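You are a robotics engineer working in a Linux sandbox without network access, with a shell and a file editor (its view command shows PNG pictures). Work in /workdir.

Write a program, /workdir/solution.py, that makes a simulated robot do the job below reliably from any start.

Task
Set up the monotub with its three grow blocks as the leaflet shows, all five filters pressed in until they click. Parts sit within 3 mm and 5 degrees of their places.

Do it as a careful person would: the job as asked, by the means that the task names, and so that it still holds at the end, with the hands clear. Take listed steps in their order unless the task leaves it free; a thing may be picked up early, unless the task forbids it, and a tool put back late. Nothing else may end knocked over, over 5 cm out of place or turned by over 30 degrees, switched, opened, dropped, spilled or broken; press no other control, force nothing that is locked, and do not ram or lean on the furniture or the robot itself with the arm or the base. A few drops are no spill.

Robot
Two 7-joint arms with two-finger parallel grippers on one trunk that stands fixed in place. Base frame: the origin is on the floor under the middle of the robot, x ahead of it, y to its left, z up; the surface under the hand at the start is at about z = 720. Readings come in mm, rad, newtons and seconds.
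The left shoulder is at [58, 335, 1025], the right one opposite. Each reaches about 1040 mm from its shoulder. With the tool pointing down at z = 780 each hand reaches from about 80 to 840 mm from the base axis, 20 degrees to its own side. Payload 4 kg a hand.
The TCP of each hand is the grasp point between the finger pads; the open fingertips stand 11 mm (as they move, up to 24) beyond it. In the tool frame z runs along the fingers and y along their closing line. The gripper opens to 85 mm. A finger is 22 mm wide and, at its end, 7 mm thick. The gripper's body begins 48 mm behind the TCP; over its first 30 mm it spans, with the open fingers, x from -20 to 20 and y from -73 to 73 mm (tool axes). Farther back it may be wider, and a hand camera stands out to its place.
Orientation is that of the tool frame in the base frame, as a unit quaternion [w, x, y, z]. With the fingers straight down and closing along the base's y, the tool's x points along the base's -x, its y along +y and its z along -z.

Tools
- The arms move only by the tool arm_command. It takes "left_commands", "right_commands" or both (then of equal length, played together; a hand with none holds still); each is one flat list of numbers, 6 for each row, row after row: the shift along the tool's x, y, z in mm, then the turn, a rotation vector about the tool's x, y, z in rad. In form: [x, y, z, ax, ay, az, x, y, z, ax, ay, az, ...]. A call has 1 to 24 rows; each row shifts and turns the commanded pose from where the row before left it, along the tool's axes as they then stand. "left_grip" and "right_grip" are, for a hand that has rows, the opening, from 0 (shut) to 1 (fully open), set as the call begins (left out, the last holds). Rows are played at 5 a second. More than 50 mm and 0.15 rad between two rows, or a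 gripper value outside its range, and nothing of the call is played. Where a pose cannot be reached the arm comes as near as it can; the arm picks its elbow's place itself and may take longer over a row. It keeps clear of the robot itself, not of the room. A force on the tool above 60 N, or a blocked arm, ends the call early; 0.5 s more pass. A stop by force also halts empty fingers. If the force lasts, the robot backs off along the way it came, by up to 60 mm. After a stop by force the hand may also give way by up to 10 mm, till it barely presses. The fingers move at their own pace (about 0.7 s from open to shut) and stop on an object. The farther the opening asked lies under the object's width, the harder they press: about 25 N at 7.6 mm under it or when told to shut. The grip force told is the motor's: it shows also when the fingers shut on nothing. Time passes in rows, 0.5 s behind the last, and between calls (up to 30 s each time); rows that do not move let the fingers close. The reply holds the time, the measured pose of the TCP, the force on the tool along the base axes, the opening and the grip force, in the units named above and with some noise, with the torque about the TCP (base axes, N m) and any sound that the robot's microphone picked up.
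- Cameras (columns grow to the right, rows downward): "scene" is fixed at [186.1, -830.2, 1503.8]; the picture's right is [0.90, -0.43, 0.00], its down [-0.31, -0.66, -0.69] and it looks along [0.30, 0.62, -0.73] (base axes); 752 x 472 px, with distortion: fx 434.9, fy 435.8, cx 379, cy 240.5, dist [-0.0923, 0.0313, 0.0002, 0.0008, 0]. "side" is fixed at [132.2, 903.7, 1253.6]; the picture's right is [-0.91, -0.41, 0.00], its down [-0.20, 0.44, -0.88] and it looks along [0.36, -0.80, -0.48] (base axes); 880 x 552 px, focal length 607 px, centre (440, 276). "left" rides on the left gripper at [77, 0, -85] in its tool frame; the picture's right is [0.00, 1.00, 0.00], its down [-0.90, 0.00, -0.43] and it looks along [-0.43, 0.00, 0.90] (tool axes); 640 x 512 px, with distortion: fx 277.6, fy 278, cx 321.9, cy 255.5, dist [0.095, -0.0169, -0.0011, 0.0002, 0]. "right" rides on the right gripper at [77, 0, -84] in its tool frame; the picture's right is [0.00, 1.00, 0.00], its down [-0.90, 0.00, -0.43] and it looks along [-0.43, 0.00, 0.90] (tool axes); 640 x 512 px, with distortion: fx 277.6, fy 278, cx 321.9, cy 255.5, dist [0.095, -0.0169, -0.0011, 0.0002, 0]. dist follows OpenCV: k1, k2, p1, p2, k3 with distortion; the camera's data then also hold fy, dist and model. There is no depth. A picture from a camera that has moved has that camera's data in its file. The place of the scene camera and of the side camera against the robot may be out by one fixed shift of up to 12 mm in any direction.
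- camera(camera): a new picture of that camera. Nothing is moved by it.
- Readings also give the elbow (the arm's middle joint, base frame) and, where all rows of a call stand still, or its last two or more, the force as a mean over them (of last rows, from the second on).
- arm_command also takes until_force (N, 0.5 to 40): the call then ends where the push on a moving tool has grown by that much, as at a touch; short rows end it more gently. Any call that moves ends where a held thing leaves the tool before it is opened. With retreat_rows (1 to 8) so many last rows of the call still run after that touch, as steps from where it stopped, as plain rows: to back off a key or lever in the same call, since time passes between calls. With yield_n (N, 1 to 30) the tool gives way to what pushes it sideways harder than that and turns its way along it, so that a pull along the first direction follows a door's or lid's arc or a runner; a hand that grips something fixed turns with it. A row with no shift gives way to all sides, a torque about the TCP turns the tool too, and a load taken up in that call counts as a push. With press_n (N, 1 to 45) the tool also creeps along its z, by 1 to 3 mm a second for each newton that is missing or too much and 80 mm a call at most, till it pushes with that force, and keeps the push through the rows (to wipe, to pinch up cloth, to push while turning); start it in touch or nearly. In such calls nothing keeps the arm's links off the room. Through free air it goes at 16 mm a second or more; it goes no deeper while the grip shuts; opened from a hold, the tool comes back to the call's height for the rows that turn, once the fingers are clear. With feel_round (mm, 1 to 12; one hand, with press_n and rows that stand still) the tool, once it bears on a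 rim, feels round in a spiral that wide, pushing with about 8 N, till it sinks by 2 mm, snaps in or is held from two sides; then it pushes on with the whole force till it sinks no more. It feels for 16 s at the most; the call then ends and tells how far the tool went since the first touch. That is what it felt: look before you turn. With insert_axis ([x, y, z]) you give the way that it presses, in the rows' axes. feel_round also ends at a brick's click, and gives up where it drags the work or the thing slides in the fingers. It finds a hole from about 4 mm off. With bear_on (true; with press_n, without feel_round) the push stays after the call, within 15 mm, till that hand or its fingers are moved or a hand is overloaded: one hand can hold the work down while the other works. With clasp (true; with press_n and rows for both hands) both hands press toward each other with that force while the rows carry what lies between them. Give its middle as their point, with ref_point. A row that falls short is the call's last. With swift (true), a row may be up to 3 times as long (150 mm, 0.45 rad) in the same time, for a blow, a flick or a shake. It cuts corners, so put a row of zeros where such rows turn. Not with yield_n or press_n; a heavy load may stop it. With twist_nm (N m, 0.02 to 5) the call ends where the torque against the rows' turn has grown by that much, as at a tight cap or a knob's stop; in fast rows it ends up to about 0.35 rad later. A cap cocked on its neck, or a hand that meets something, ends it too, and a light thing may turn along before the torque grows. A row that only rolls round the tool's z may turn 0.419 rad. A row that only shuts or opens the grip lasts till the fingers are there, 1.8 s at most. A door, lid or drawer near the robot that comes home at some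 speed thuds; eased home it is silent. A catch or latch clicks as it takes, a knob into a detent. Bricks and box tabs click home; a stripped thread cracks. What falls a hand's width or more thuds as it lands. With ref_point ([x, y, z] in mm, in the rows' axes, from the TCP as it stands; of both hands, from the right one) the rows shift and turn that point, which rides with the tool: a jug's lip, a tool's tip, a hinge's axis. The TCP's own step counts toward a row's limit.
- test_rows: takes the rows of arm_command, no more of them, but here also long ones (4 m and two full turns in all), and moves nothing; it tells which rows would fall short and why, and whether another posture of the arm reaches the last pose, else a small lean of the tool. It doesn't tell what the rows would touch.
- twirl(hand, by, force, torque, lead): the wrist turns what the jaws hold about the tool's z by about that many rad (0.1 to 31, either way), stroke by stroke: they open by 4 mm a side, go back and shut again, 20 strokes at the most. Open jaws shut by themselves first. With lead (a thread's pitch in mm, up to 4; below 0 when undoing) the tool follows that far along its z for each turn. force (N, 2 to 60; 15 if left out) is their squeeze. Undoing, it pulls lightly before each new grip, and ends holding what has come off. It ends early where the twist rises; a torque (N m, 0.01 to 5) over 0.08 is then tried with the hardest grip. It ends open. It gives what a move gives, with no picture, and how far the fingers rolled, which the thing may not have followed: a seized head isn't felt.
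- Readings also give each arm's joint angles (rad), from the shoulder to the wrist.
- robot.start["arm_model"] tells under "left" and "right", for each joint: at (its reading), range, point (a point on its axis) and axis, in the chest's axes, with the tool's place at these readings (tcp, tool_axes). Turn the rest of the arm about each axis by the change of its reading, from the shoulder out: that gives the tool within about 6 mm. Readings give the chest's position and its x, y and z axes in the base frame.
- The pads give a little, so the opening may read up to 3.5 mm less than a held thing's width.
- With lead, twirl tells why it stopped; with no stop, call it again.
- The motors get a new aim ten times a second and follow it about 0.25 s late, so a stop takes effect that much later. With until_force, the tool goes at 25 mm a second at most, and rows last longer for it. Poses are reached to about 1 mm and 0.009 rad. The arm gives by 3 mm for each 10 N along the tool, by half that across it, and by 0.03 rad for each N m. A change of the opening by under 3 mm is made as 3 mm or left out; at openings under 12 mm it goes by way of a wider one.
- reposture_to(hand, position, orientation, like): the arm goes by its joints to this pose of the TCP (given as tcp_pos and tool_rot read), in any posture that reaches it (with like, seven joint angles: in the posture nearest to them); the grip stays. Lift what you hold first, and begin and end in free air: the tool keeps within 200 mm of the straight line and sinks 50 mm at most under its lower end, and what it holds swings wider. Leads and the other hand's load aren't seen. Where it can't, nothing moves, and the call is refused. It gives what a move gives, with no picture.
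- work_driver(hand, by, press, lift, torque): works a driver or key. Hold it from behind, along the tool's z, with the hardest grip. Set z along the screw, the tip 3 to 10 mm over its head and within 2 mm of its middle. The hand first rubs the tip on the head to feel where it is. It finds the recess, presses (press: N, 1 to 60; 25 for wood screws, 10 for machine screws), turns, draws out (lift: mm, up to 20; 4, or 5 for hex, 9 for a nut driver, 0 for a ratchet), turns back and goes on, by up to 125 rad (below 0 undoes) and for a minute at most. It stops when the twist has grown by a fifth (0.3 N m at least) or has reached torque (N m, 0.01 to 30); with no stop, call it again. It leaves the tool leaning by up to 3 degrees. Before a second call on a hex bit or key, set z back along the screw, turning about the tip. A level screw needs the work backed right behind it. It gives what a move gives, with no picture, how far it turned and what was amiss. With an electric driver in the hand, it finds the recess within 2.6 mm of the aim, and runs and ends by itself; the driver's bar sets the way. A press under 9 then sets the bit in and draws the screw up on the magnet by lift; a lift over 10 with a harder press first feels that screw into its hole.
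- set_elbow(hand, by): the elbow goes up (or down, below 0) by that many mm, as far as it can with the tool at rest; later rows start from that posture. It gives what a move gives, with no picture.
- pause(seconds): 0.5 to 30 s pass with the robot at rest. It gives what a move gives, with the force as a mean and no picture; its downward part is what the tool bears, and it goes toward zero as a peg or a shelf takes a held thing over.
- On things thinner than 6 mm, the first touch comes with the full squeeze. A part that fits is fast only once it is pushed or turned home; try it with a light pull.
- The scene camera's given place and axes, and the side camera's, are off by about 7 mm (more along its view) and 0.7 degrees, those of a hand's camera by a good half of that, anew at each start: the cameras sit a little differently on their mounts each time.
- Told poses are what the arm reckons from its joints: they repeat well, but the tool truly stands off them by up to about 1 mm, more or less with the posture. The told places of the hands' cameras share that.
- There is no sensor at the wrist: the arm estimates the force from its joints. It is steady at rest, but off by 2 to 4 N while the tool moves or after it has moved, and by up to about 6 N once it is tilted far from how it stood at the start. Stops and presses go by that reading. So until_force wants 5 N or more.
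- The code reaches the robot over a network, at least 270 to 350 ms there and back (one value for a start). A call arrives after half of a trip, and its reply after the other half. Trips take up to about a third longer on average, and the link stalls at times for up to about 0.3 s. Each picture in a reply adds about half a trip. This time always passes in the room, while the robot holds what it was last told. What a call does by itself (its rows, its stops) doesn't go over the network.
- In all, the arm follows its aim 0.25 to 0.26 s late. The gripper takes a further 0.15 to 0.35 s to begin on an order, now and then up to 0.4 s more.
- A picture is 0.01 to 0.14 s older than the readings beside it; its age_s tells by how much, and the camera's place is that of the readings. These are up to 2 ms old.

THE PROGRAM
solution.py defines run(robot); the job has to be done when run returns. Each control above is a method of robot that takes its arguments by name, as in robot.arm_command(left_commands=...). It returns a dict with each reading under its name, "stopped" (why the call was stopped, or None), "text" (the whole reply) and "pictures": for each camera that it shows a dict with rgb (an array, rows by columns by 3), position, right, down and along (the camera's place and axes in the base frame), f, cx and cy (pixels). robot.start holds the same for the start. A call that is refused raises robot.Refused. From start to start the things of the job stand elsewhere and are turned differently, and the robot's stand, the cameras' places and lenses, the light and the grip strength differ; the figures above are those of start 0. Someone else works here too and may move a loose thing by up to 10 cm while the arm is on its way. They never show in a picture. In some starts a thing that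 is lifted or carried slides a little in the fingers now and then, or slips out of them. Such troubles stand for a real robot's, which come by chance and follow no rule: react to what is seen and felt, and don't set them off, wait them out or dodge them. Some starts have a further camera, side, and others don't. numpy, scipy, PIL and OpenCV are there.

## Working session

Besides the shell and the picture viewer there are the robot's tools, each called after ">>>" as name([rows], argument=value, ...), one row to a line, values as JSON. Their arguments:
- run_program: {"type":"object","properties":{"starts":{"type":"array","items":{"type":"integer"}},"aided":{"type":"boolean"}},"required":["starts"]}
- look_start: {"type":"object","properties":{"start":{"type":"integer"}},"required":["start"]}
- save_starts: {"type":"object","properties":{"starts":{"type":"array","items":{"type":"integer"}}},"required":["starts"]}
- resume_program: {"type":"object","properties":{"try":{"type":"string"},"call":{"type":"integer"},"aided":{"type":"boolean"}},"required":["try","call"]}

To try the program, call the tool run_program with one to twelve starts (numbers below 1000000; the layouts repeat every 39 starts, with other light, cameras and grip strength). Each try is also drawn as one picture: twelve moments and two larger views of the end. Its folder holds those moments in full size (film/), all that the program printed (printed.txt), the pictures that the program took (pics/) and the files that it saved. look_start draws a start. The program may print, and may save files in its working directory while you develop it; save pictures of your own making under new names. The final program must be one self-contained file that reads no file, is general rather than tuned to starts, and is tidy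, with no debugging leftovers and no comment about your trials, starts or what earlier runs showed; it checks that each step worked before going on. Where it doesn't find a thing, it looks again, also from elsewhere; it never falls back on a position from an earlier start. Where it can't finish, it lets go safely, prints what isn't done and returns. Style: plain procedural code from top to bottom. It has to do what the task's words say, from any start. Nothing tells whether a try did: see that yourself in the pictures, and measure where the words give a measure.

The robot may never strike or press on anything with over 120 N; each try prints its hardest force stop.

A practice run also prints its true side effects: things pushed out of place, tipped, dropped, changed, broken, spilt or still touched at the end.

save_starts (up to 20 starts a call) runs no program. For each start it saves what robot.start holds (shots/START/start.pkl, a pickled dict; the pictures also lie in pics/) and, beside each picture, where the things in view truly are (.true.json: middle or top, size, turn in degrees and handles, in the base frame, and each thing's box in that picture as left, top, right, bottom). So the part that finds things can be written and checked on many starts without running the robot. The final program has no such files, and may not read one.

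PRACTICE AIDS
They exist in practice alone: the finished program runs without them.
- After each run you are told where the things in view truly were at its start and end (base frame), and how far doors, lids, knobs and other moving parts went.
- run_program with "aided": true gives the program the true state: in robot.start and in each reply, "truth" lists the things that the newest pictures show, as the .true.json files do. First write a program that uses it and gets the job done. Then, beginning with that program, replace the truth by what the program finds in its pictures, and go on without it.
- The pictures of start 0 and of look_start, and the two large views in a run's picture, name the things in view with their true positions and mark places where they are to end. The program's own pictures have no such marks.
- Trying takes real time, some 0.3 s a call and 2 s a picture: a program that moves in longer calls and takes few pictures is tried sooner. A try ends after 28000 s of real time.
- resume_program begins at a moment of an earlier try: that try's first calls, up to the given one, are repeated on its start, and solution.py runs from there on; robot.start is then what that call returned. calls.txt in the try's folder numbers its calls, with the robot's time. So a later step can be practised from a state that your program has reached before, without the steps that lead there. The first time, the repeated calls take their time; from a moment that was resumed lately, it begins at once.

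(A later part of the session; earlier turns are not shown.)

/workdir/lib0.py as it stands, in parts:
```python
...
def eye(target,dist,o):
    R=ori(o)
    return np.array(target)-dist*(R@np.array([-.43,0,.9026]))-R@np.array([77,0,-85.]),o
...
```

View /workdir/tmp/a.png

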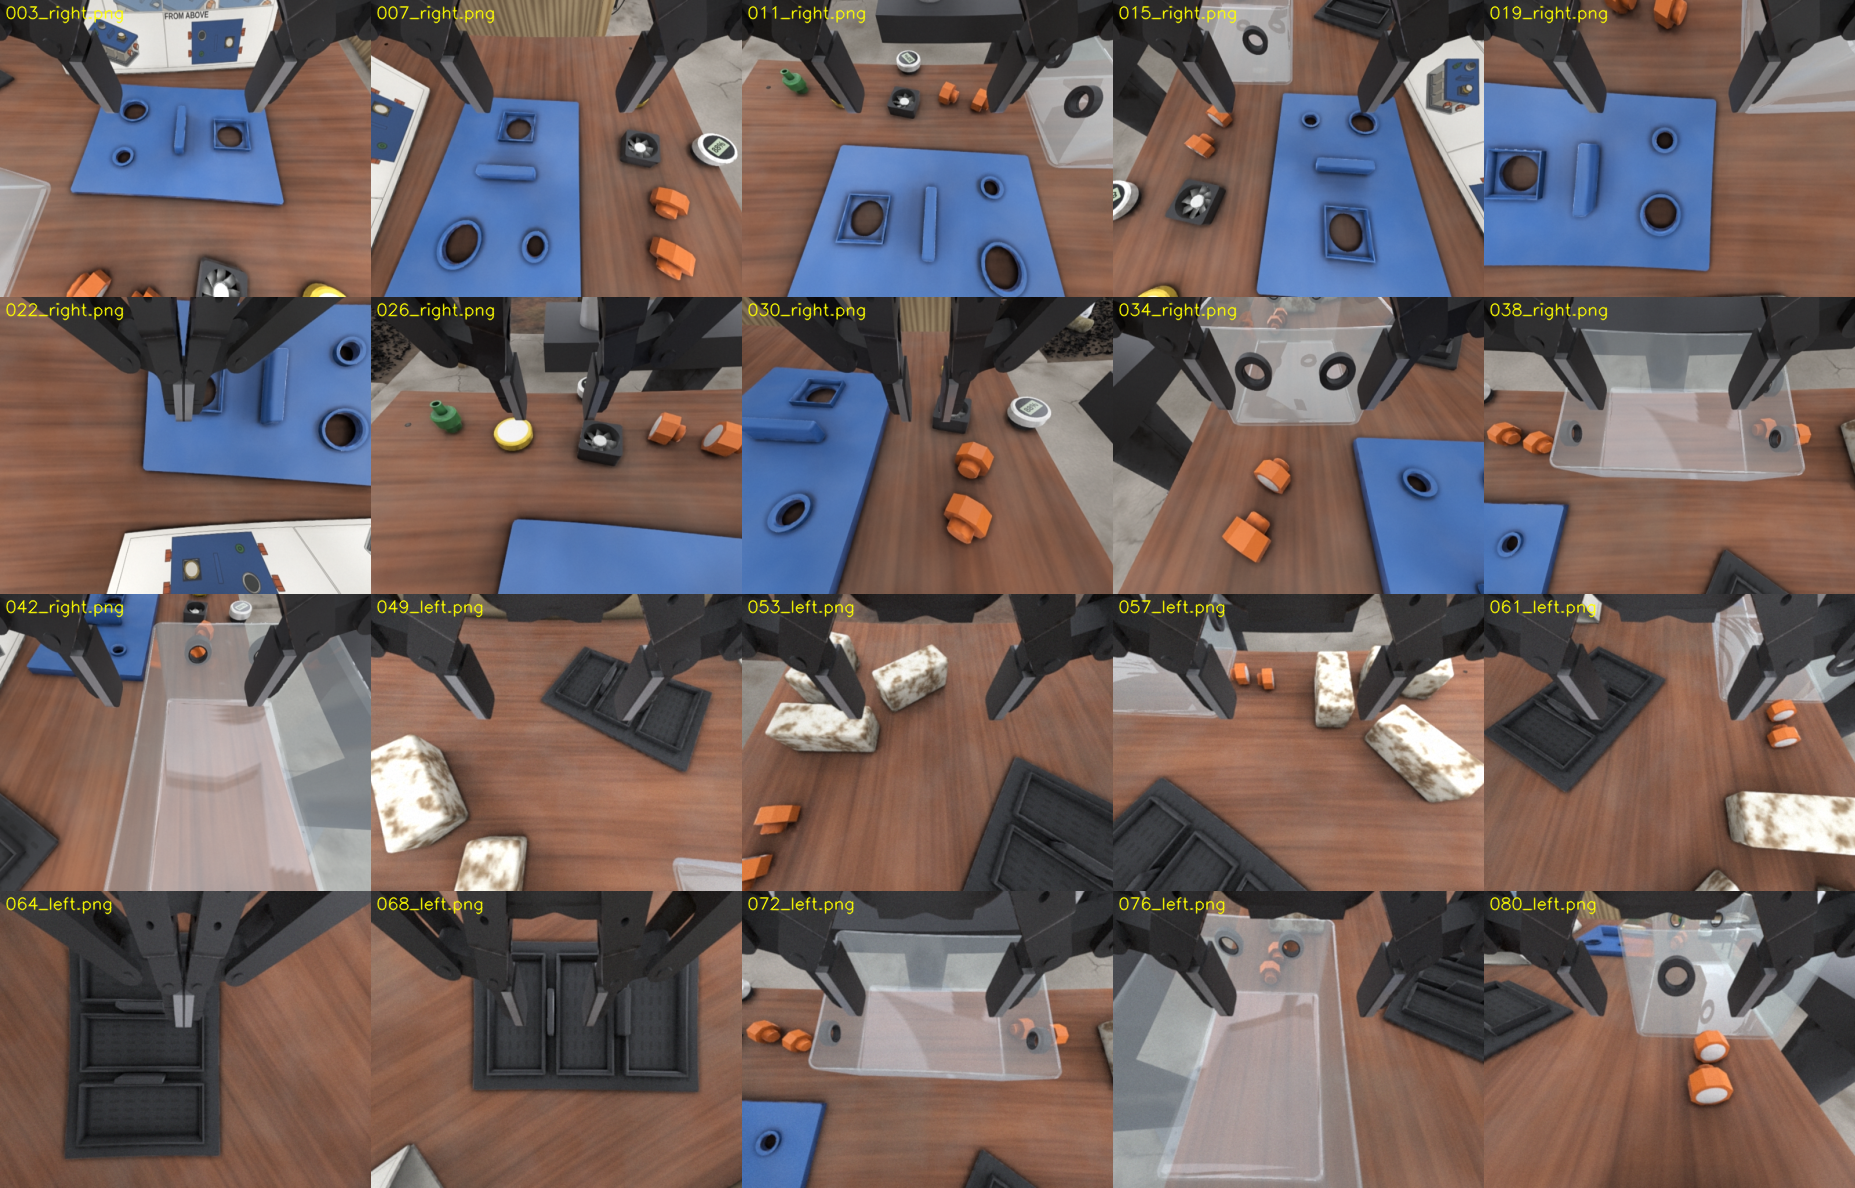

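```bash
cd /workdir; cat > dv.py <<'E'
import numpy as np, cv2, pickle, glob, json
from scipy.spatial.transform import Rotation as Rot
np.set_printoptions(precision=3,suppress=True,linewidth=200)
def q2R(q): return Rot.from_quat([q[1],q[2],q[3],q[0]]).as_matrix()
def load_run(d):
    """list of dicts: picture with rgb, hand, latest reading, call number"""
    log=pickle.load(open(d+'/log.pkl','rb'))
    files={c:sorted(glob.glob(f'{d}/pics/*_{c}.png')) for c in ('left','right','scene','side')}
    idx={c:0 for c in files}; out=[]; last=None
    for n,(name,kw,r) in enumerate(log):
        if 't' in r: last=r
        for c,p in r['pictures'].items():
            if idx[c]>=len(files[c]): continue
            f=files[c][idx[c]]; idx[c]+=1
            p=dict(p); p.update(file=f,hand=c,reading=last,call=n,truth=r.get('truth'))
            out.append(p)
    return out,log
def load_json(f):
    p=json.load(open(f.replace('.png','.json')))
    p={k:(np.array(v) if isinstance(v,list) else v) for k,v in p.items()}
    p['file']=f; p['hand']=f.split('_')[-1][:-4]
    return p
def rgb(p):
    if 'rgb' not in p: p['rgb']=cv2.imread(p['file'])[:,:,::-1].copy()
    return p['rgb']
E
cat > ba.py <<'E'
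from dv import *
from scipy.optimize import least_squares
import sys
pics,log=load_run('runs/005_start0')
pics+= [load_json(f) for f in sorted(glob.glob('runs/004_start0/pics/*t.png')) if '/000_' not in f and '050_' not in f]
sift=cv2.SIFT_create(contrastThreshold=0.015)
def ortho(M):
    u,_,v=np.linalg.svd(M); return u@v
for h in ('right','left'):
    P=[p for p in pics if p['hand']==h]
    for p in P:
        g=cv2.cvtColor(rgb(p),cv2.COLOR_RGB2GRAY); g2=cv2.resize(g,None,fx=2,fy=2,interpolation=cv2.INTER_CUBIC)
        m=np.ones_like(g2)*255; m[700:]=0
        k,p['d']=sift.detectAndCompute(g2,m)
        uv=(np.array([x.pt for x in k])-0.25+0.5)/2-0.5
        K=np.array([[p['f'],0,p['cx']],[0,p['fy'],p['cy']],[0,0,1]])
        n=cv2.undistortPoints(uv[:,None],K,p['dist'])[:,0]
        p['n']=np.c_[n,np.ones(len(n))]; p['n']/=np.linalg.norm(p['n'],axis=1)[:,None]
        p['R']=ortho(np.array([p['right'],p['down'],p['along']]).T)
    M=[]
    bf=cv2.BFMatcher()
    for i,a in enumerate(P):
        for b in P[i+1:]:
            if np.linalg.norm(a['position']-b['position'])<30: continue
            for m1,m2 in bf.knnMatch(a['d'],b['d'],k=2):
                if m1.distance<0.7*m2.distance: M.append((a['R'],a['position'],a['n'][m1.queryIdx],b['R'],b['position'],b['n'][m1.trainIdx]))
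    M=[np.array(x) for x in zip(*M)]
    def res(x):
        dR=Rot.from_rotvec(x[3:6]/100).as_matrix()
        ca=M[1]+M[0]@x[:3]; cb=M[4]+M[3]@x[:3]
        ra=np.einsum('nij,nj->ni',M[0],M[2]@dR.T); rb=np.einsum('nij,nj->ni',M[3],M[5]@dR.T)
        b=cb-ca; b/=np.linalg.norm(b,axis=1)[:,None]
        na=np.cross(b,ra); nb=np.cross(b,rb)
        return 277*np.einsum('ni,ni->n',na,rb)/np.sqrt((na**2).sum(1)+(nb**2).sum(1))
    x=np.zeros(6)
    for sc in (5,2,0.7,0.4):
        r=least_squares(res,x,loss='cauchy',f_scale=sc); x=r.x
    e=res(x); print(h,len(e),'inl',(abs(e)<1).sum(),'rms',e[abs(e)<1].std(),x, 'sd',np.sqrt(np.diag(np.linalg.inv(r.jac.T@r.jac)))*0.35)
E
python3 ba.py
```

```text
right 4999 inl 671 rms 0.44340017433612333 [ 0.367 -2.178  8.203  0.197 -0.416  0.443] sd [0.115 0.056 0.218 0.032 0.039 0.031]
left 1739 inl 323 rms 0.38758941662529867 [-0.24   5.138  5.64  -0.394 -0.34  -0.545] sd [0.096 0.172 0.282 0.06  0.035 0.049]
```

```bash
cd /workdir; cat >> dv.py <<'E'
CAL0={'right':np.array([0.367,-2.178,8.203,0.197,-0.416,0.443]),'left':np.array([-0.24,5.138,5.64,-0.394,-0.34,-0.545])}
def campose(p,cal=None):
    x=(cal or CAL0)[p['hand']]
    u,_,v=np.linalg.svd(np.array([p['right'],p['down'],p['along']]).T); R=u@v
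    return p['position']+R@x[:3], R@Rot.from_rotvec(x[3:6]/100).as_matrix()
def proj(p,P,cal=None):
    c,R=campose(p,cal); Q=(np.asarray(P,float)-c)@R
    x,y=Q[...,0]/Q[...,2],Q[...,1]/Q[...,2]; k1,k2,p1,p2,k3=p['dist']; r=x*x+y*y; g=1+r*(k1+r*(k2+r*k3))
    return np.stack([p['f']*(x*g+2*p1*x*y+p2*(r+2*x*x))+p['cx'],p['fy']*(y*g+p1*(r+2*y*y)+2*p2*x*y)+p['cy']],-1)
def rect(p,o,ex,ey,hx,hy,res,gain=1,tick=10):
    xs=np.arange(-hx,hx+1e-6,res); ys=np.arange(hy,-hy-1e-6,-res)
    P=np.array(o,float)+xs[None,:,None]*np.array(ex)+ys[:,None,None]*np.array(ey)
    uv=proj(p,P).astype(np.float32)
    im=cv2.remap(rgb(p),uv[...,0],uv[...,1],cv2.INTER_CUBIC)[:,:,::-1]
    im=np.clip(im*float(gain),0,255).astype(np.uint8).copy()
    for x in range(-int(hx//tick)*tick,int(hx)+1,tick):
        for y in range(-int(hy//tick)*tick,int(hy)+1,tick):
            cv2.circle(im,(int((x+hx)/res),int((hy-y)/res)),2 if x*y==0 else 1,(0,0,255),-1)
        if x%(2*tick)==0: cv2.putText(im,str(x),(int((x+hx)/res)-10,12),0,0.35,(0,255,255),1)
    for y in range(-int(hy//tick)*tick,int(hy)+1,tick):
        if y%(2*tick)==0: cv2.putText(im,str(y),(0,int((hy-y)/res)+4),0,0.35,(0,255,255),1)
    return im
def axes(yaw):
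    a=np.radians(yaw); return np.array([np.cos(a),np.sin(a),0]),np.array([-np.sin(a),np.cos(a),0])
def tile(ims,out,cols):
    H=max(i.shape[0] for i in ims);W=max(i.shape[1] for i in ims)
    ims=[cv2.copyMakeBorder(i,0,H-i.shape[0],0,W-i.shape[1],0) for i in ims]
    while len(ims)%cols: ims.append(ims[0]*0)
    cv2.imwrite(out,np.vstack([np.hstack(ims[i:i+cols]) for i in range(0,len(ims),cols)]))
E
python3 - <<'E'
from dv import *
A=lambda n:load_json(glob.glob(f'runs/004_start0/pics/{n:03d}_*t.png')[0])
B=lambda n:load_json(glob.glob(f'runs/005_start0/pics/{n:03d}_*t.png')[0])
ims=[rect(B(68),[756,162,736],*axes(58),150,105,0.33,2.5),rect(B(64),[756,162,736],*axes(58),150,105,0.33,2.5),
 rect(A(54),[629,-335,736],*axes(-94),160,110,0.35),rect(A(57),[629,-335,740],*axes(-94),160,110,0.35),
 rect(A(96),[450,153,785],[1,0,0],[0,0,1],110,75,0.25),rect(A(67),[450,-145,810],*axes(0),110,60,0.25)]
tile(ims,'tmp/a.png',2)
E
```

```text
(no output)
```

View /workdir/tmp/a.png

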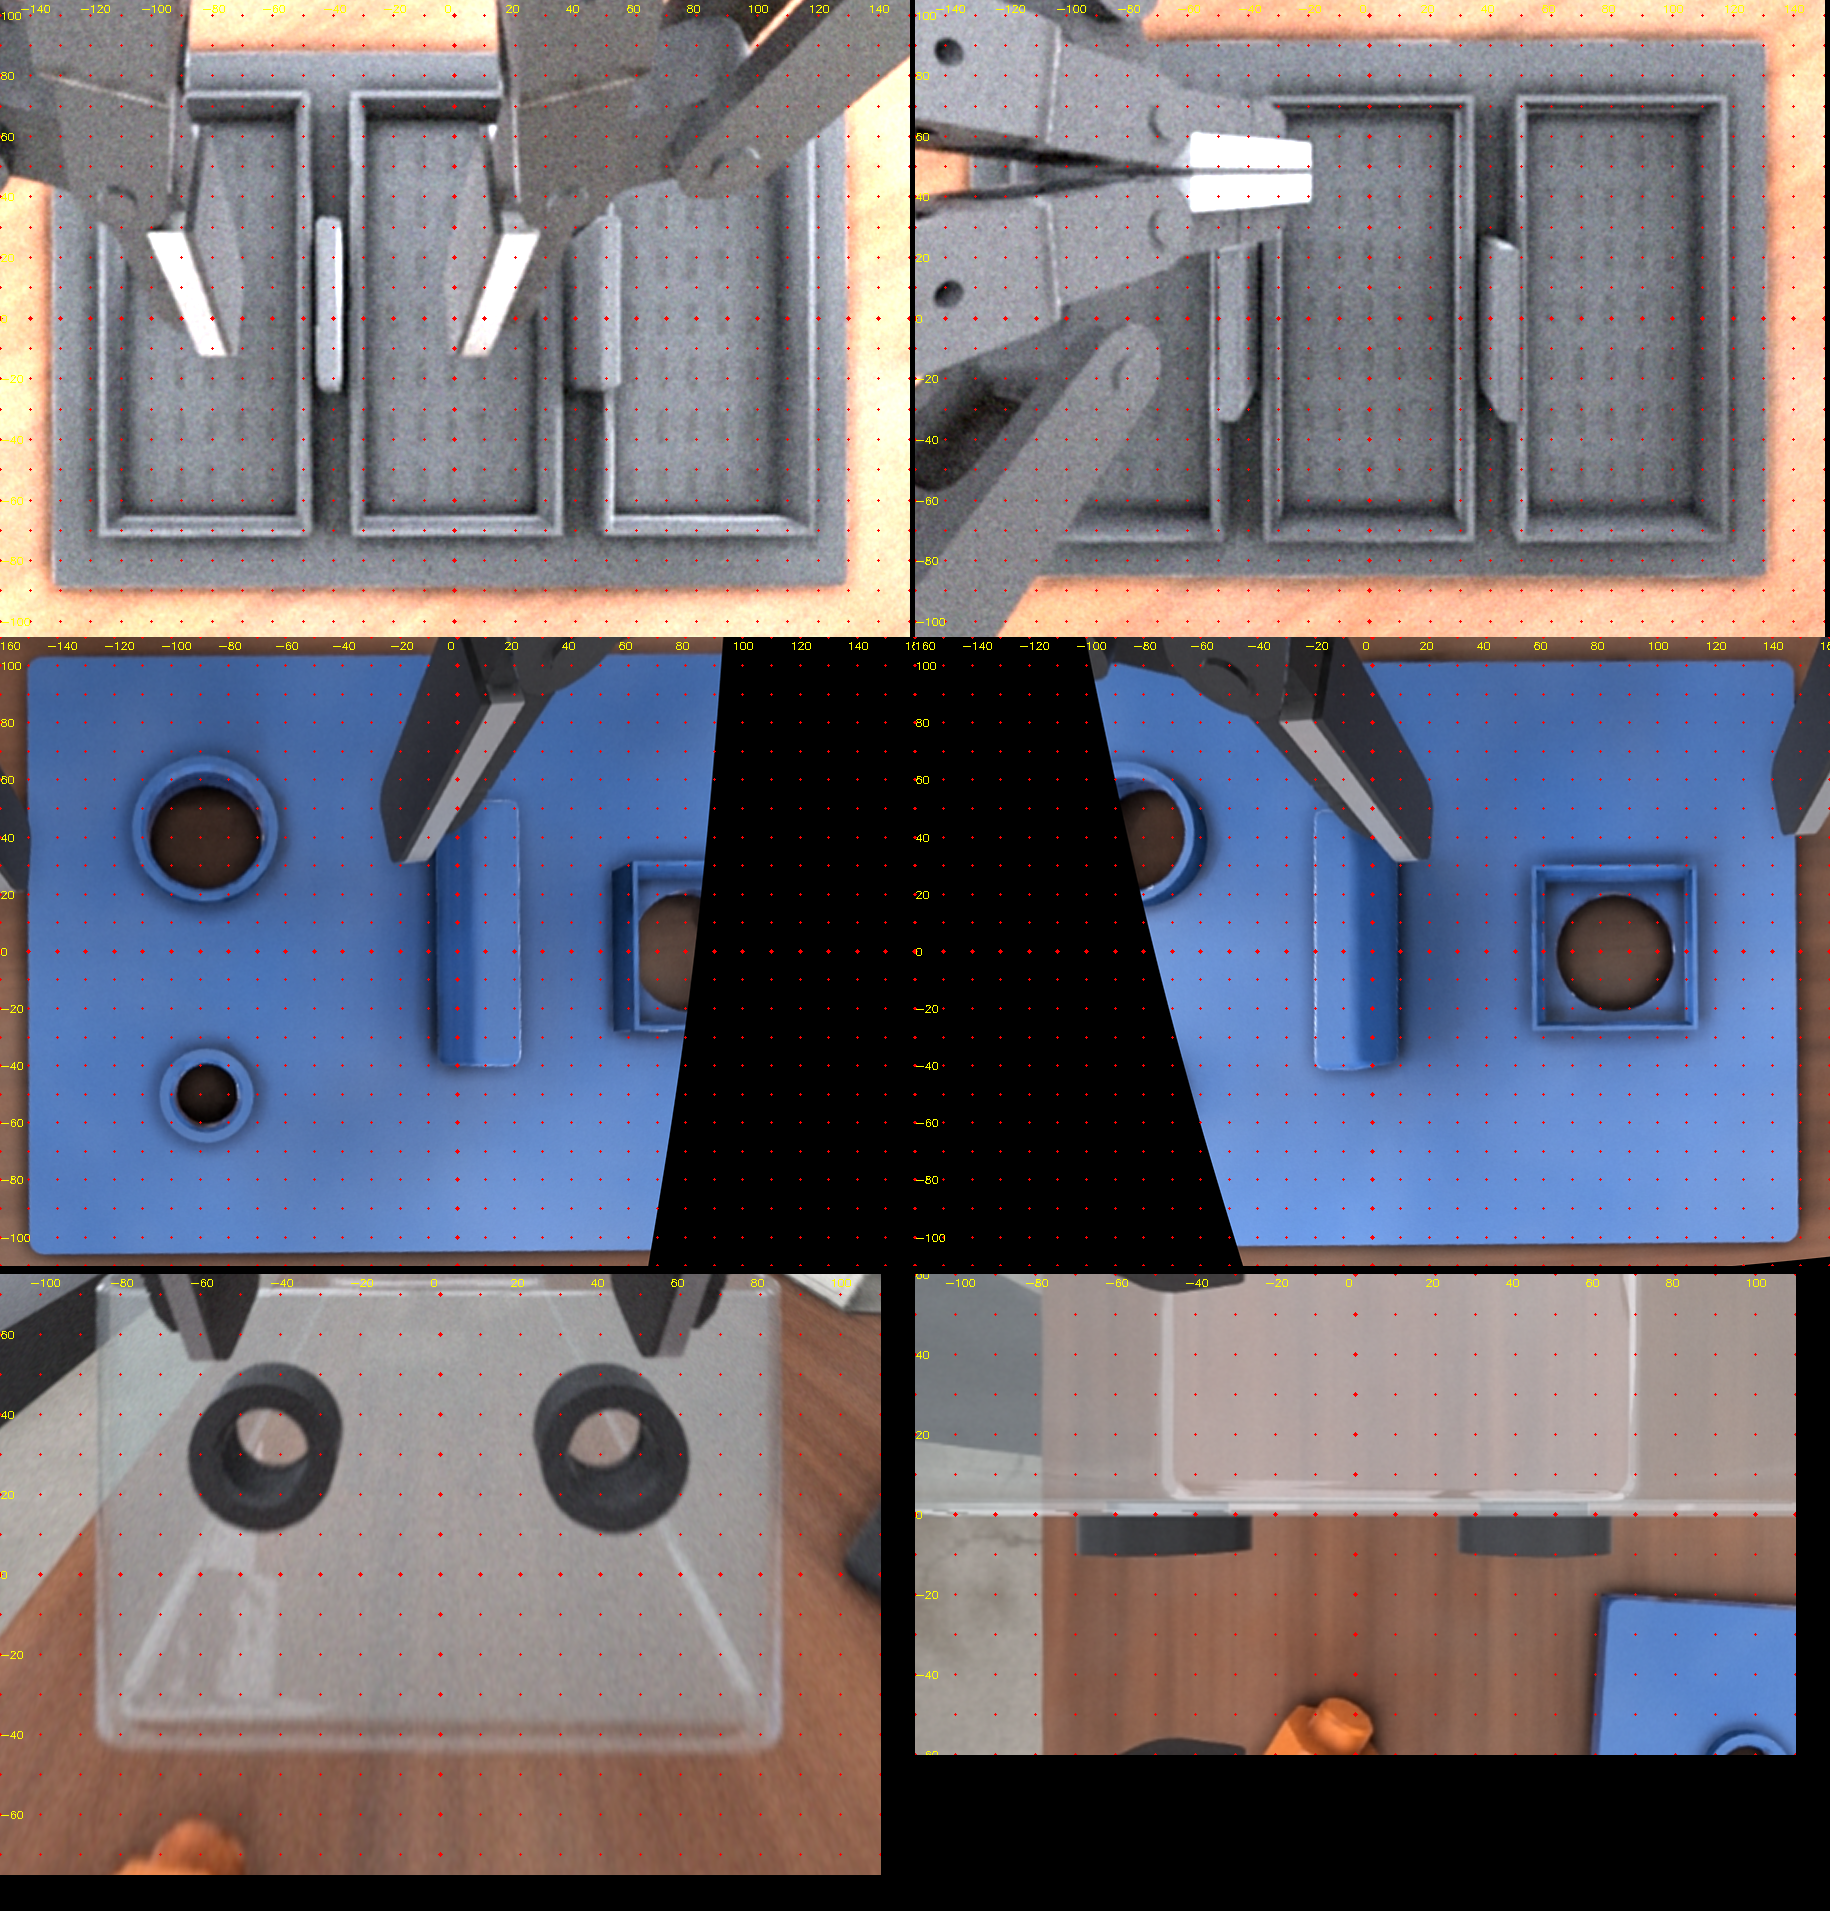

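```bash
mkdir -p /workdir/src; cd /workdir; cat > meas.py <<'E'
from dv import *
import sys
def frame(p=(0,0,0),R=np.eye(3)):
    T=np.eye(4);T[:3,:3]=R;T[:3,3]=p;return T
def rz(a): return Rot.from_euler('z',a,degrees=True).as_matrix()
def ry(a): return Rot.from_euler('y',a,degrees=True).as_matrix()
def rx(a): return Rot.from_euler('x',a,degrees=True).as_matrix()
def rnd(n=48):
    a=np.arange(n)*2*np.pi/n; return np.zeros((n,2)),np.c_[np.cos(a),np.sin(a)]
def rec(hx,hy,nx,ny,skip=0.):
    xs=((np.arange(nx)+.5)/nx*2-1)*(hx-skip); ys=((np.arange(ny)+.5)/ny*2-1)*(hy-skip)
    b=[(x,s*hy,0,s) for s in(1,-1) for x in xs]+[(s*hx,y,s,0) for s in(1,-1) for y in ys]
    b=np.array(b,float); return b[:,:2],b[:,2:]
def octa(h,n=4):
    B=[];N=[]
    for k in range(8):
        a=k*np.pi/4; nn=np.array([np.cos(a),np.sin(a)]); t=np.array([-nn[1],nn[0]])
        for s in (np.arange(n)+.5)/n*2-1: B.append(nn*h+t*s*h*0.36);N.append(nn)
    return np.array(B),np.array(N)
def loop(o,d,z,a,b=None):
    # a,b: face normals as (radial, z)
    B,N=o; n=len(B); up=np.array([0,0,1.]); N3=np.c_[N,np.zeros(n)]
    f=lambda q: N3*0 if q is None else N3*q[0]+up*q[1]
    return np.stack([np.c_[B+d*N,np.full(n,z)],np.c_[-N[:,1],N[:,0],np.zeros(n)],f(a),f(b)],1)
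def flank(r,z0,z1,n=48,m=4,ph=0,c=None):
    E=[]
    for k in range(n):
        a=(k+ph)*2*np.pi/n; d=np.pi/n
        cc=(0,0) if c is None else (c[0]*np.sign(np.cos(a)),c[1]*np.sign(np.sin(a)))
        for s in (np.arange(m)+.5)/m:
            E.append([[cc[0]+r*np.cos(a),cc[1]+r*np.sin(a),z0+s*(z1-z0)],[0,0,1],[np.cos(a-d),np.sin(a-d),0],[np.cos(a+d),np.sin(a+d),0]])
    return np.array(E,float)
def mv(E,T):
    E=E@T[:3,:3].T; E[:,0]+=T[:3,3]; return E
U,Dn,O,I=(0,1),(0,-1),(1,0),(-1,0)
def cyl(r,z0,z1,n=24): return ('c',r,z0,z1)
def solid_box(lo,hi,T=np.eye(4)):
    A=np.r_[np.eye(3),-np.eye(3)]; b=np.r_[hi,-np.array(lo,float)]; A=A@T[:3,:3].T; return A,b+A@T[:3,3]
def solid_cyl(r,z0,z1,T=np.eye(4),n=16):
    a=np.arange(n)*2*np.pi/n; A=np.r_[np.c_[np.cos(a),np.sin(a),0*a],[[0,0,1],[0,0,-1]]]; b=np.r_[np.full(n,r*(np.cos(np.pi/n) if n>8 else 1)),z1,-z0]
    A=A@T[:3,:3].T; return A,b+A@T[:3,3]
def blocked(P,c,solids,eps=0.3):
    out=np.zeros(len(P),bool); d=c-P
    for A,b in solids:
        num=b-eps-P@A.T; den=d@A.T
        with np.errstate(divide='ignore',invalid='ignore'): t=num/den
        lo=np.where(den<0,t,0).max(1); hi=np.where(den>0,t,1).min(1)
        out|=np.maximum(lo,0)<np.minimum(hi,1)
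    return out
def tip(w): return 11+np.sqrt(57.15**2-(37.6-(85-w)/2)**2)-43.04
MR=np.array([[0,1,0],[-.9028,0,-.43],[-.43,0,.9028]]).T; MP=np.array([76.85,0,-84.8])
def toolpose(p):
    u,_,v=np.linalg.svd(np.array([p['right'],p['down'],p['along']]).T); R=u@v@MR.T
    return frame(p['position']-R@MP,R)
def gsolids(p):
    w=p['reading'][p['hand']+'_grip_width'] if 'reading' in p else 85; T=toolpose(p); t=tip(w); S=[]
    for s in (1,-1):
        for lo,hi in (([-14,w/2-2,t-40],[14,w/2+14,t+3]),([-16,w/2-2,t-70],[16,w/2+25,t-20]),([-22,0,-90],[22,75,t-55])):
            lo=np.array(lo);hi=np.array(hi)
            if s<0: lo[1],hi[1]=-hi[1],-lo[1]
            S.append(solid_box(lo,hi,T))
    return S
def search(p,uv,nrm,reach):
    if 'fl' not in p: p['fl']=cv2.GaussianBlur(rgb(p).astype(np.float32),(0,0),0.6)
    s=np.arange(-reach-1,reach+1.01,0.5); tan=nrm[:,::-1]*[1,-1]
    prof=0
    for k in (-1,0,1):
        q=(uv[:,None]+s[None,:,None]*nrm[:,None]+k*tan[:,None]).astype(np.float32)
        prof=prof+cv2.remap(p['fl'],q[...,0],q[...,1],cv2.INTER_CUBIC)/3
    g=np.linalg.norm(prof[:,2:]-prof[:,:-2],axis=2); s=s[1:-1]
    pk=(g[:,1:-1]>=g[:,2:])&(g[:,1:-1]>g[:,:-2])
    sc=pk*g[:,1:-1]*np.exp(-0.5*(s[1:-1]/(0.7*reach))**2); j=sc.argmax(1)+1; i=np.arange(len(j))
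    a,b,c=g[i,j-1],g[i,j],g[i,j+1]
    return s[j]+0.25*(a-c)/np.minimum(a-2*b+c,-1e-6),b*(sc.max(1)>0)
def measure(build,D,inst,cal=None,reaches=(8,6,4,3,2,2,1.5,1.5),fixed=(),freecal=False,out=None,gain=1,zoom=4,cols=4,quiet=False):
    """inst: list of (T, dofs, [pics]); T None = tool frame"""
    keys=[k for k in D if k not in fixed]; nk=len(keys); D=dict(D); inst=[list(i) for i in inst]
    cal={k:v.copy() for k,v in (cal or CAL0).items()}
    for reach in reaches:
        E0,S0=build(D); dE=[build({**D,k:D[k]+0.01})[0][:,0]-E0[:,0] for k in keys]
        n=nk+6*len(inst)+12; H=np.zeros((n,n)); y=np.zeros(n); dbg=[]; allr=[]
        for ii,(T0,dofs,pics) in enumerate(inst):
            for p in pics:
                T=toolpose(p) if T0 is None else T0
                E=mv(E0,T); c,Rc=campose(p,cal); v=c-E[:,0]
                ok=((E[:,2]*v).sum(1)>0)!=((E[:,3]*v).sum(1)>0)
                S=[(A@T[:3,:3].T,b+A@T[:3,:3].T@T[:3,3]) for A,b in S0]+(gsolids(p) if T0 is not None else [])
                ok&=~blocked(E[:,0],c,S)
                Q=-v@Rc; ok&=(Q[:,2]>20)&(np.abs(Q[:,0])<1.1*Q[:,2])&(np.abs(Q[:,1])<0.9*Q[:,2])
                uv=proj(p,E[:,0],cal); ok&=(uv[:,0]>4)&(uv[:,0]<635)&(uv[:,1]>4)&(uv[:,1]<507)
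                if ok.sum()<3: continue
                E=E[ok];uv=uv[ok];v=v[ok]
                t=proj(p,E[:,0]+0.1*E[:,1],cal)-uv; t/=np.linalg.norm(t,axis=1)[:,None]; nr=t[:,::-1]*[1,-1]
                m=np.cross(E[:,1],v); m/=np.linalg.norm(m,axis=1)[:,None]
                g=m*(((proj(p,E[:,0]+0.1*m,cal)-uv)*nr).sum(1)*10)[:,None]
                r,st=search(p,uv,nr,reach)
                w=np.clip(st/20,0,1)**2/(1+(r/(0.25*reach))**2)
                J=np.zeros((len(r),n))
                for k in range(nk): J[:,k]=((dE[k][ok]@T[:3,:3].T)*g).sum(1)*100
                J[:,nk+6*ii:nk+6*ii+6]=np.c_[g,np.cross(E[:,0]-T[:3,3],g)/100]*dofs
                if freecal:
                    o=n-12+6*(p['hand']=='left'); J[:,o:o+6]=-np.c_[g@Rc,np.cross(-v,g)@Rc/100]
                H+=J.T@(J*w[:,None]); y+=J.T@(w*r); dbg.append((p,uv,nr,r,w)); allr.append(r[st>8])
        x=np.linalg.solve(H+np.eye(n)*0.3,y)
        for k in range(nk): D[keys[k]]+=x[k]
        for ii,I_ in enumerate(inst):
            if I_[0] is not None:
                d=x[nk+6*ii:nk+6*ii+6]; I_[0]=frame(I_[0][:3,3]+d[:3],Rot.from_rotvec(d[3:]/100).as_matrix()@I_[0][:3,:3])
        cal['right']+=x[-12:-6]; cal['left']+=x[-6:]
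    sd=np.sqrt(np.diag(np.linalg.inv(H+np.eye(n)*1e-3)))*0.4
    if not quiet:
        print(' '.join(f'{k}={D[k]:.2f}({sd[i]:.2f})' for i,k in enumerate(keys)),'| med res',np.median(np.abs(np.concatenate(allr))).round(3))
        for T,_,_ in inst:
            if T is not None: print('   at',T[:3,3].round(2),Rot.from_matrix(T[:3,:3]).as_euler('ZXZ' if abs(T[2,2])<0.5 else 'ZYX',degrees=True).round(2))
        if freecal: print(cal)
    if out:
        ims=[]
        for p,uv,nr,r,w in dbg[:cols*3]:
            lo=np.maximum(uv.min(0)-12,0).astype(int); hi=np.minimum(uv.max(0)+12,[640,512]).astype(int); z=(1800/cols)/max(hi-lo)
            M=np.array([[z,0,-lo[0]*z],[0,z,-lo[1]*z]]); im=cv2.warpAffine(rgb(p)[:,:,::-1],M,tuple(((hi-lo)*z).astype(int)),flags=cv2.INTER_CUBIC)
            im=np.clip(im*float(gain),0,255).astype(np.uint8)
            for q,ww in zip(uv,w): cv2.circle(im,tuple(np.round((q-lo)*z).astype(int)),1,(0,255,0) if ww>0.3 else (0,0,255),-1)
            ims.append(im)
        tile(ims,out,cols)
    return D,inst,cal
A=lambda *ns:[load_json(glob.glob(f'runs/004_start0/pics/{n:03d}_*t.png')[0]) for n in ns]
_B={int(p['file'].split('/')[-1][:3]):p for p in load_run('runs/005_start0')[0]}
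B=lambda *ns:[_B[n] for n in ns]
XY=np.array([1,1,0,0,0,1.]); cat=np.concatenate
E
cat > m1.py <<'E'
from meas import *
def lid(D):
    o=rec(151,106,30,20,6); E=[loop(o,D['d'],D['zt'],U,O),loop(o,D['db'],0,Dn,O)]; S=[solid_box([-151,-106,0],[151,106,D['zt']]),solid_box([-D['hx'],-D['hy'],0],[D['hx'],D['hy'],40])]
    for k in 'gn':
        T=frame([D[k+'x'],D[k+'y'],0])
        E+=[mv(loop(rnd(),D[k+'i'],D['zc'],U),T),mv(loop(rnd(),D[k+'o'],D['zc'],U),T)]
    T=frame([D['fx'],D['fy'],0]); o=rec(0.,0.,6,6)
    sq=lambda h: rec(h,h,8,8,3)
    E+=[mv(loop(sq(D['fo']),0,D['fz'],U),T),mv(loop(sq(D['fi']),0,D['fz'],U),T),mv(loop(rnd(),D['fh'],D['zt'],U,I),T)]
    for k in range(4): S.append(solid_box([D['fi'],-D['fo'],0],[D['fo'],D['fo'],D['fz']],T@frame(R=rz(90*k))))
    E+=[loop(rec(D['hx'],D['hy'],2,14,3),0,D['hz'],U)]
    return cat(E),S
D=dict(d=0,db=0,zt=15,zc=21,gx=-88,gy=42,gi=20,go=24,nx=-88,ny=-50,ni=11.5,no=15.5,fx=85,fy=0,fo=28.5,fi=26.5,fz=23,fh=20,hx=7,hy=40,hz=40)
measure(lid,D,[(frame([629,-335,720],rz(-94)),XY,A(54,57,61)+B(3,7,11,15,19,22,30,34))],fixed=('d',),freecal=True,out='tmp/a.png',cols=3,reaches=(5,4,3,2,2,1.5,1.5,1.5))
E
python3 m1.py
```

```text
db=-0.46(0.05) zt=14.47(0.05) zc=19.22(0.05) gx=-87.79(0.03) gy=41.85(0.04) gi=20.25(0.02) go=24.96(0.02) nx=-87.78(0.03) ny=-49.92(0.03) ni=10.71(0.02) no=15.98(0.02) fx=84.97(0.03) fy=-0.05(0.04) fo=28.62(0.02) fi=26.84(0.02) fz=22.24(0.06) fh=21.79(0.03) hx=7.15(0.03) hy=40.06(0.07) hz=39.02(0.11) | med res 0.308
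   at [ 629.67 -334.54  720.  ] [-93.5   0.    0. ]
{'right': array([ 0.503, -2.6  ,  7.771, -0.164, -0.407,  0.194]), 'left': array([-0.24 ,  5.138,  5.64 , -0.394, -0.34 , -0.545])}
```

View /workdir/tmp/a.png

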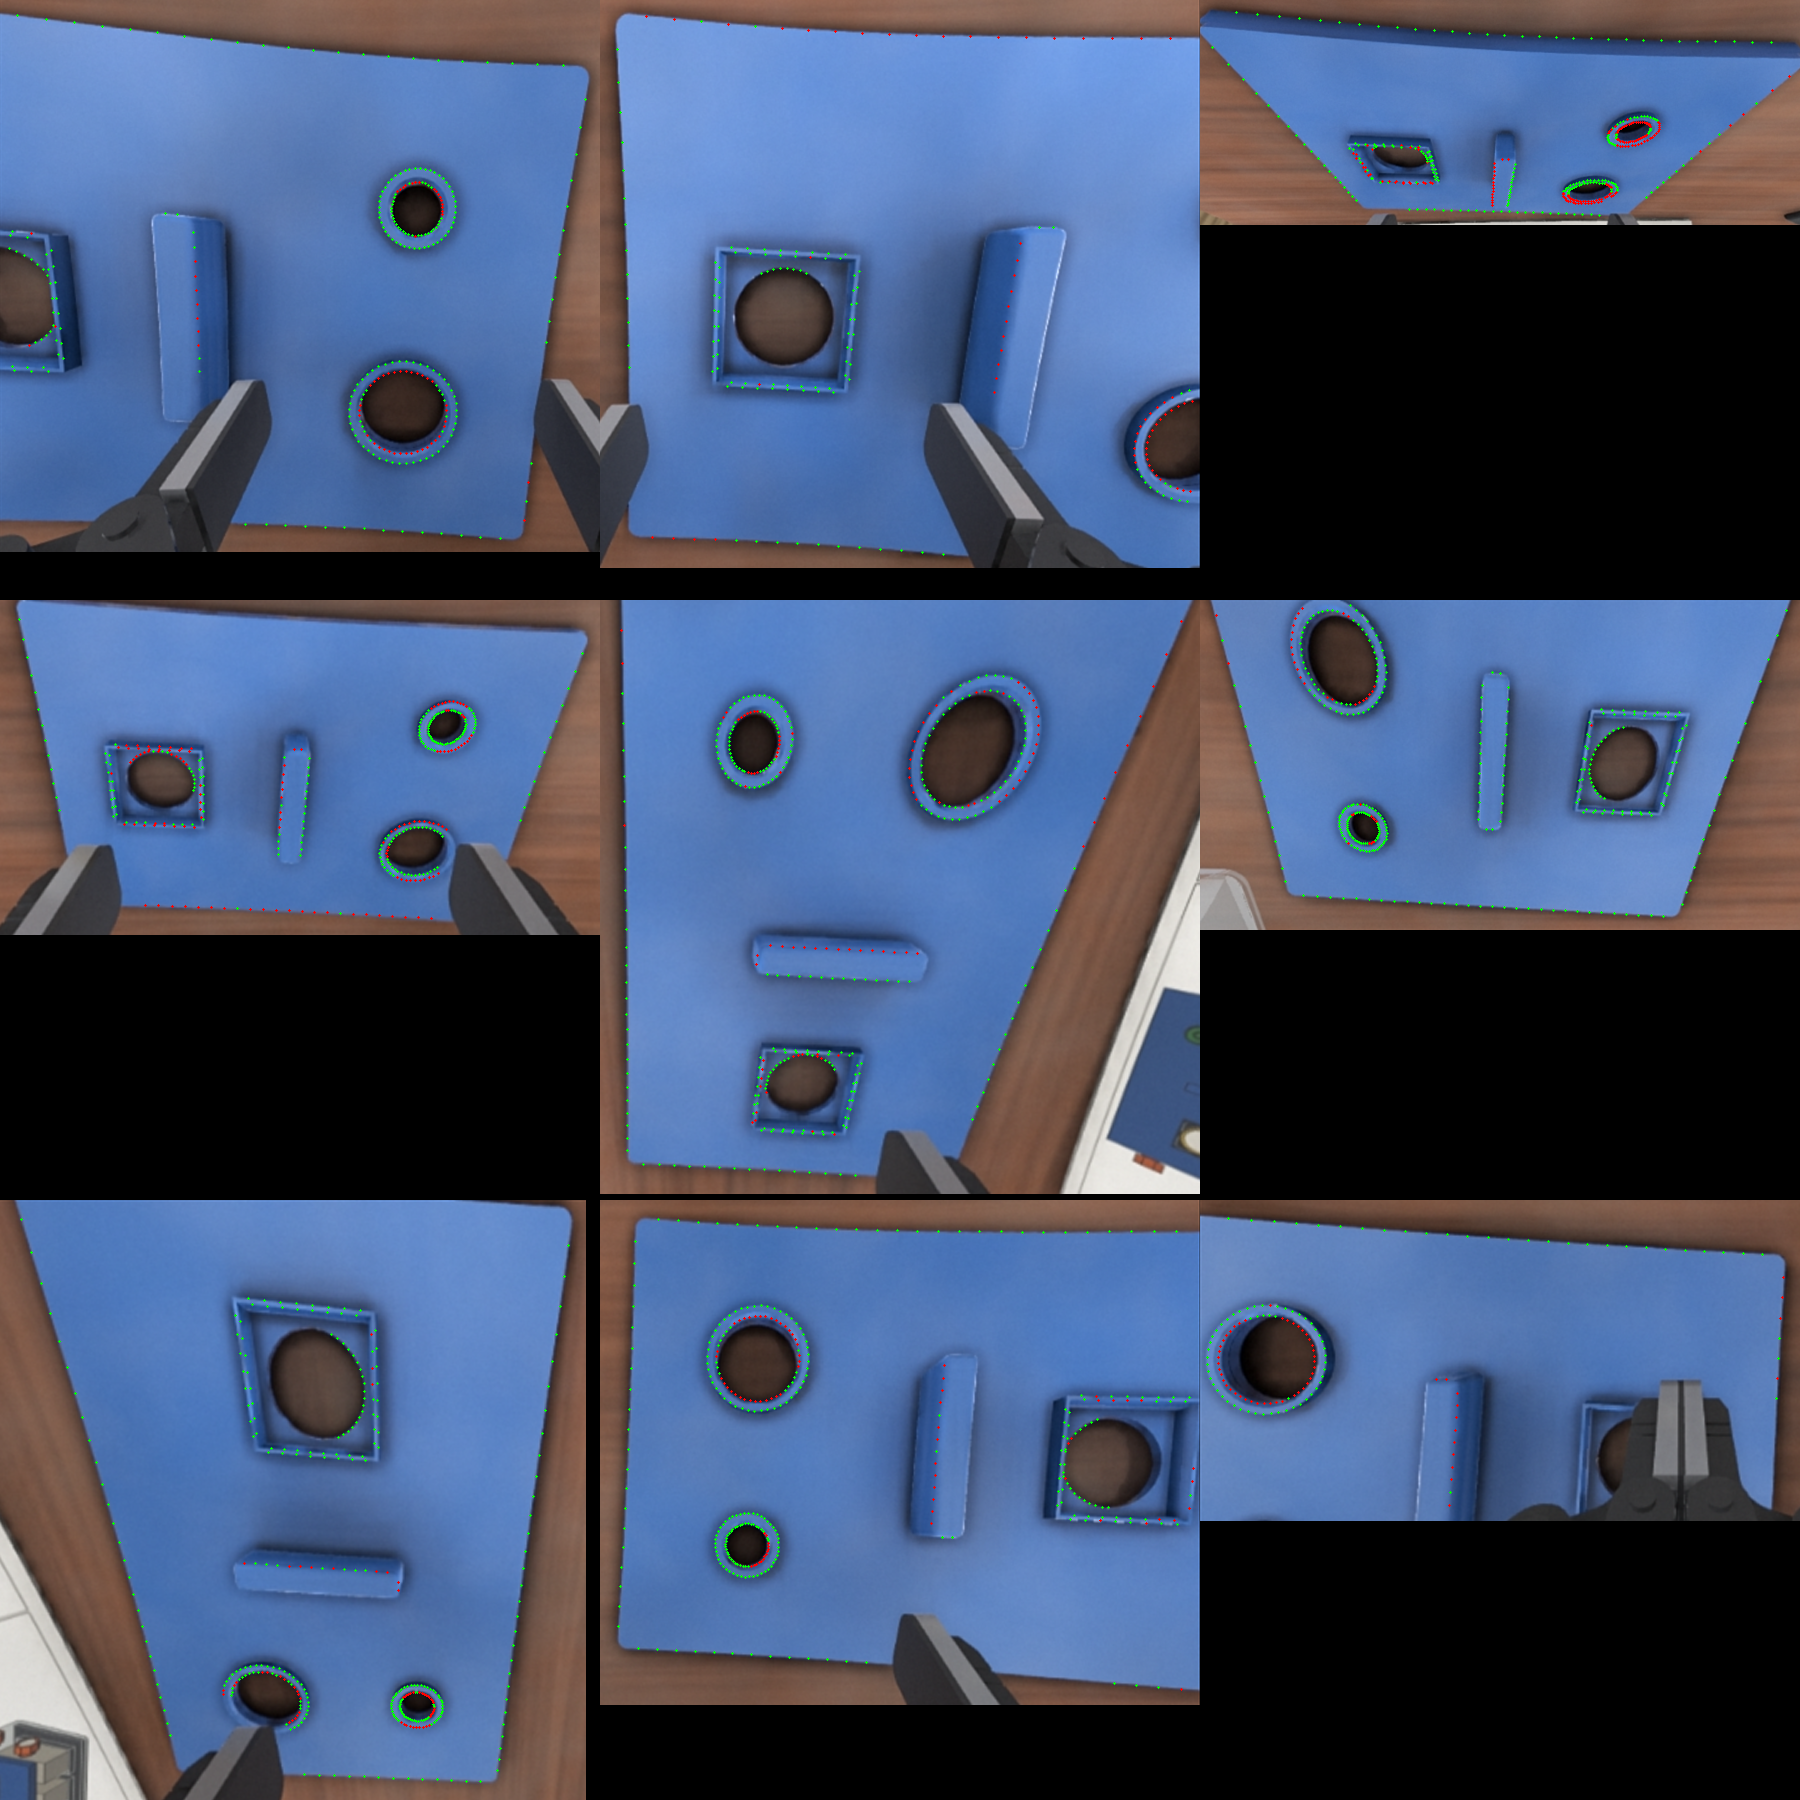

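```bash
cd /workdir; cat > m1.py <<'E'
from meas import *
def lid(D):
    o=rec(151,106,30,20,6); E=[loop(o,D['d'],D['zt'],U,O),loop(o,D['db'],0,Dn,O)]; S=[solid_box([-151,-106,0],[151,106,10]),solid_box([-D['hx'],-D['hy'],0],[D['hx'],D['hy'],38])]
    for k in 'gn':
        T=frame([D[k+'x'],D[k+'y'],0])
        E+=[mv(loop(rnd(),D[k+'i'],D['zc'],U,I),T),mv(loop(rnd(),D[k+'o'],D['zc'],U),T),mv(loop(rnd(),D[k+'b'],D['zb'],Dn,I),T)]
    T=frame([D['fx'],D['fy'],0]); o=rec(0.,0.,6,6)
    sq=lambda h: rec(h,h,8,8,3)
    E+=[mv(loop(sq(D['fo']),0,D['fz'],U,O),T),mv(loop(sq(D['fi']),0,D['fz'],U,I),T),mv(loop(rnd(),D['fh'],D['zt'],U,I),T),mv(loop(rnd(),D['fh'],D['zb'],Dn,I),T)]
    for k in range(4): S.append(solid_box([D['fi'],-D['fo'],0],[D['fo'],D['fo'],D['fz']],T@frame(R=rz(90*k))))
    E+=[loop(rec(D['hx'],D['hy'],2,14,3),0,D['hz'],U,O)]
    return cat(E),S
D=dict(d=0,db=0,zt=14.5,zb=11.5,zc=19.2,gx=-88,gy=42,gi=21,gb=20,go=25,nx=-88,ny=-50,ni=12,nb=11,no=16,fx=85,fy=0,fo=28.6,fi=26.8,fz=22.3,fh=21.5,hx=7,hy=40,hz=39.5)
if __name__=='__main__':
  P=B(3,7,11,15,19,22,26,30,34)
  kw=dict(fixed=('d',),freecal=True,reaches=(5,4,3,3,3,2,2,2,2,2,1.5,1.5,1.5))
  D1,inst,cal=measure(lid,D,[(frame([629,-335,720],rz(-94)),XY,P)],**kw)
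  for p in P+A(54,57,61):
    _,i,_=measure(lid,D1,[(inst[0][0],np.ones(6),[p])],cal=cal,fixed=D1.keys(),quiet=True,reaches=(3,3,2,2,2))
    T=i[0][0]; print(p['file'][-13:],(T[:3,3]-inst[0][0][:3,3]).round(2),(Rot.from_matrix(T[:3,:3]@inst[0][0][:3,:3].T).as_rotvec()*57.3).round(2), (toolpose(p)[:3,3]-p['reading']['right_tcp_pos']).round(2) if 'reading' in p else '')
  for p in P:
    R=toolpose(p)[:3,:3]; p['position']=np.array(p['reading']['right_tcp_pos'])+R@MP
  measure(lid,D,[(frame([629,-335,720],rz(-94)),XY,P)],**kw)
E
python3 m1.py
```

```text
db=-0.16(0.06) zt=14.38(0.06) zb=9.97(0.08) zc=18.94(0.06) gx=-88.05(0.04) gy=42.14(0.04) gi=20.93(0.04) gb=20.42(0.04) go=25.05(0.02) nx=-87.97(0.03) ny=-49.93(0.04) ni=11.26(0.04) nb=11.04(0.03) no=16.03(0.02) fx=85.13(0.04) fy=0.02(0.04) fo=28.63(0.05) fi=26.71(0.07) fz=21.91(0.12) fh=21.85(0.03) hx=7.12(0.05) hy=40.09(0.09) hz=38.19(0.13) | med res 0.179
   at [ 629.94 -334.5   720.  ] [-93.5   0.    0. ]
{'right': array([ 0.004, -3.47 ,  7.694, -0.374, -0.25 ,  0.253]), 'left': array([-0.24 ,  5.138,  5.64 , -0.394, -0.34 , -0.545])}
003_right.png [ 0.12 -0.13  0.38] [ 0.08 -0.11  0.03] [ 0.76 -0.08  0.5 ]
007_right.png [ 0.09  0.06 -0.15] [ 0.   -0.17 -0.01] [ 0.53 -0.06 -0.29]
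011_right.png [-0.08  0.08 -0.06] [ 0.02 -0.04  0.05] [0.49 0.18 0.1 ]
015_right.png [-0.06 -0.17 -0.26] [ 0.07 -0.03  0.01] [ 0.36 -0.06  0.26]
019_right.png [ 0.01 -0.04 -0.14] [ 0.06 -0.05  0.04] [ 0.46  0.02 -0.09]
022_right.png [ 0.22 -0.41  0.48] [-0.01  0.1   0.06] [ 0.74 -0.1  -0.05]
026_right.png [-0.21 -0.2   0.09] [ 0.05 -0.08  0.05] [ 0.5  -0.3   0.16]
030_right.png [-0.24  0.3   0.24] [ 0.18 -0.05  0.09] [ 0.52 -0.25  0.04]
034_right.png [ 0.11 -0.09 -0.02] [ 0.09 -0.23 -0.05] [0.58 0.13 0.03]
054_right.png [-0.9  -0.49 -0.24] [ 0.2  -0.05 -0.05] 
057_right.png [-0.96 -0.2   0.43] [ 0.18 -0.02  0.  ] 
061_right.png [-0.43  0.1  -0.18] [0.09 0.02 0.05] 
db=0.01(0.06) zt=14.13(0.06) zb=9.89(0.08) zc=18.77(0.07) gx=-88.02(0.04) gy=42.03(0.04) gi=20.92(0.04) gb=20.43(0.04) go=25.04(0.02) nx=-87.95(0.03) ny=-49.99(0.04) ni=11.32(0.04) nb=10.97(0.03) no=16.02(0.02) fx=85.01(0.04) fy=-0.02(0.04) fo=28.61(0.05) fi=26.61(0.07) fz=21.82(0.12) fh=21.78(0.03) hx=7.13(0.05) hy=40.09(0.10) hz=38.06(0.13) | med res 0.159
   at [ 629.42 -334.54  720.  ] [-93.52   0.     0.  ]
{'right': array([ 0.003, -3.401,  7.933, -0.367, -0.264,  0.281]), 'left': array([-0.24 ,  5.138,  5.64 , -0.394, -0.34 , -0.545])}
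```

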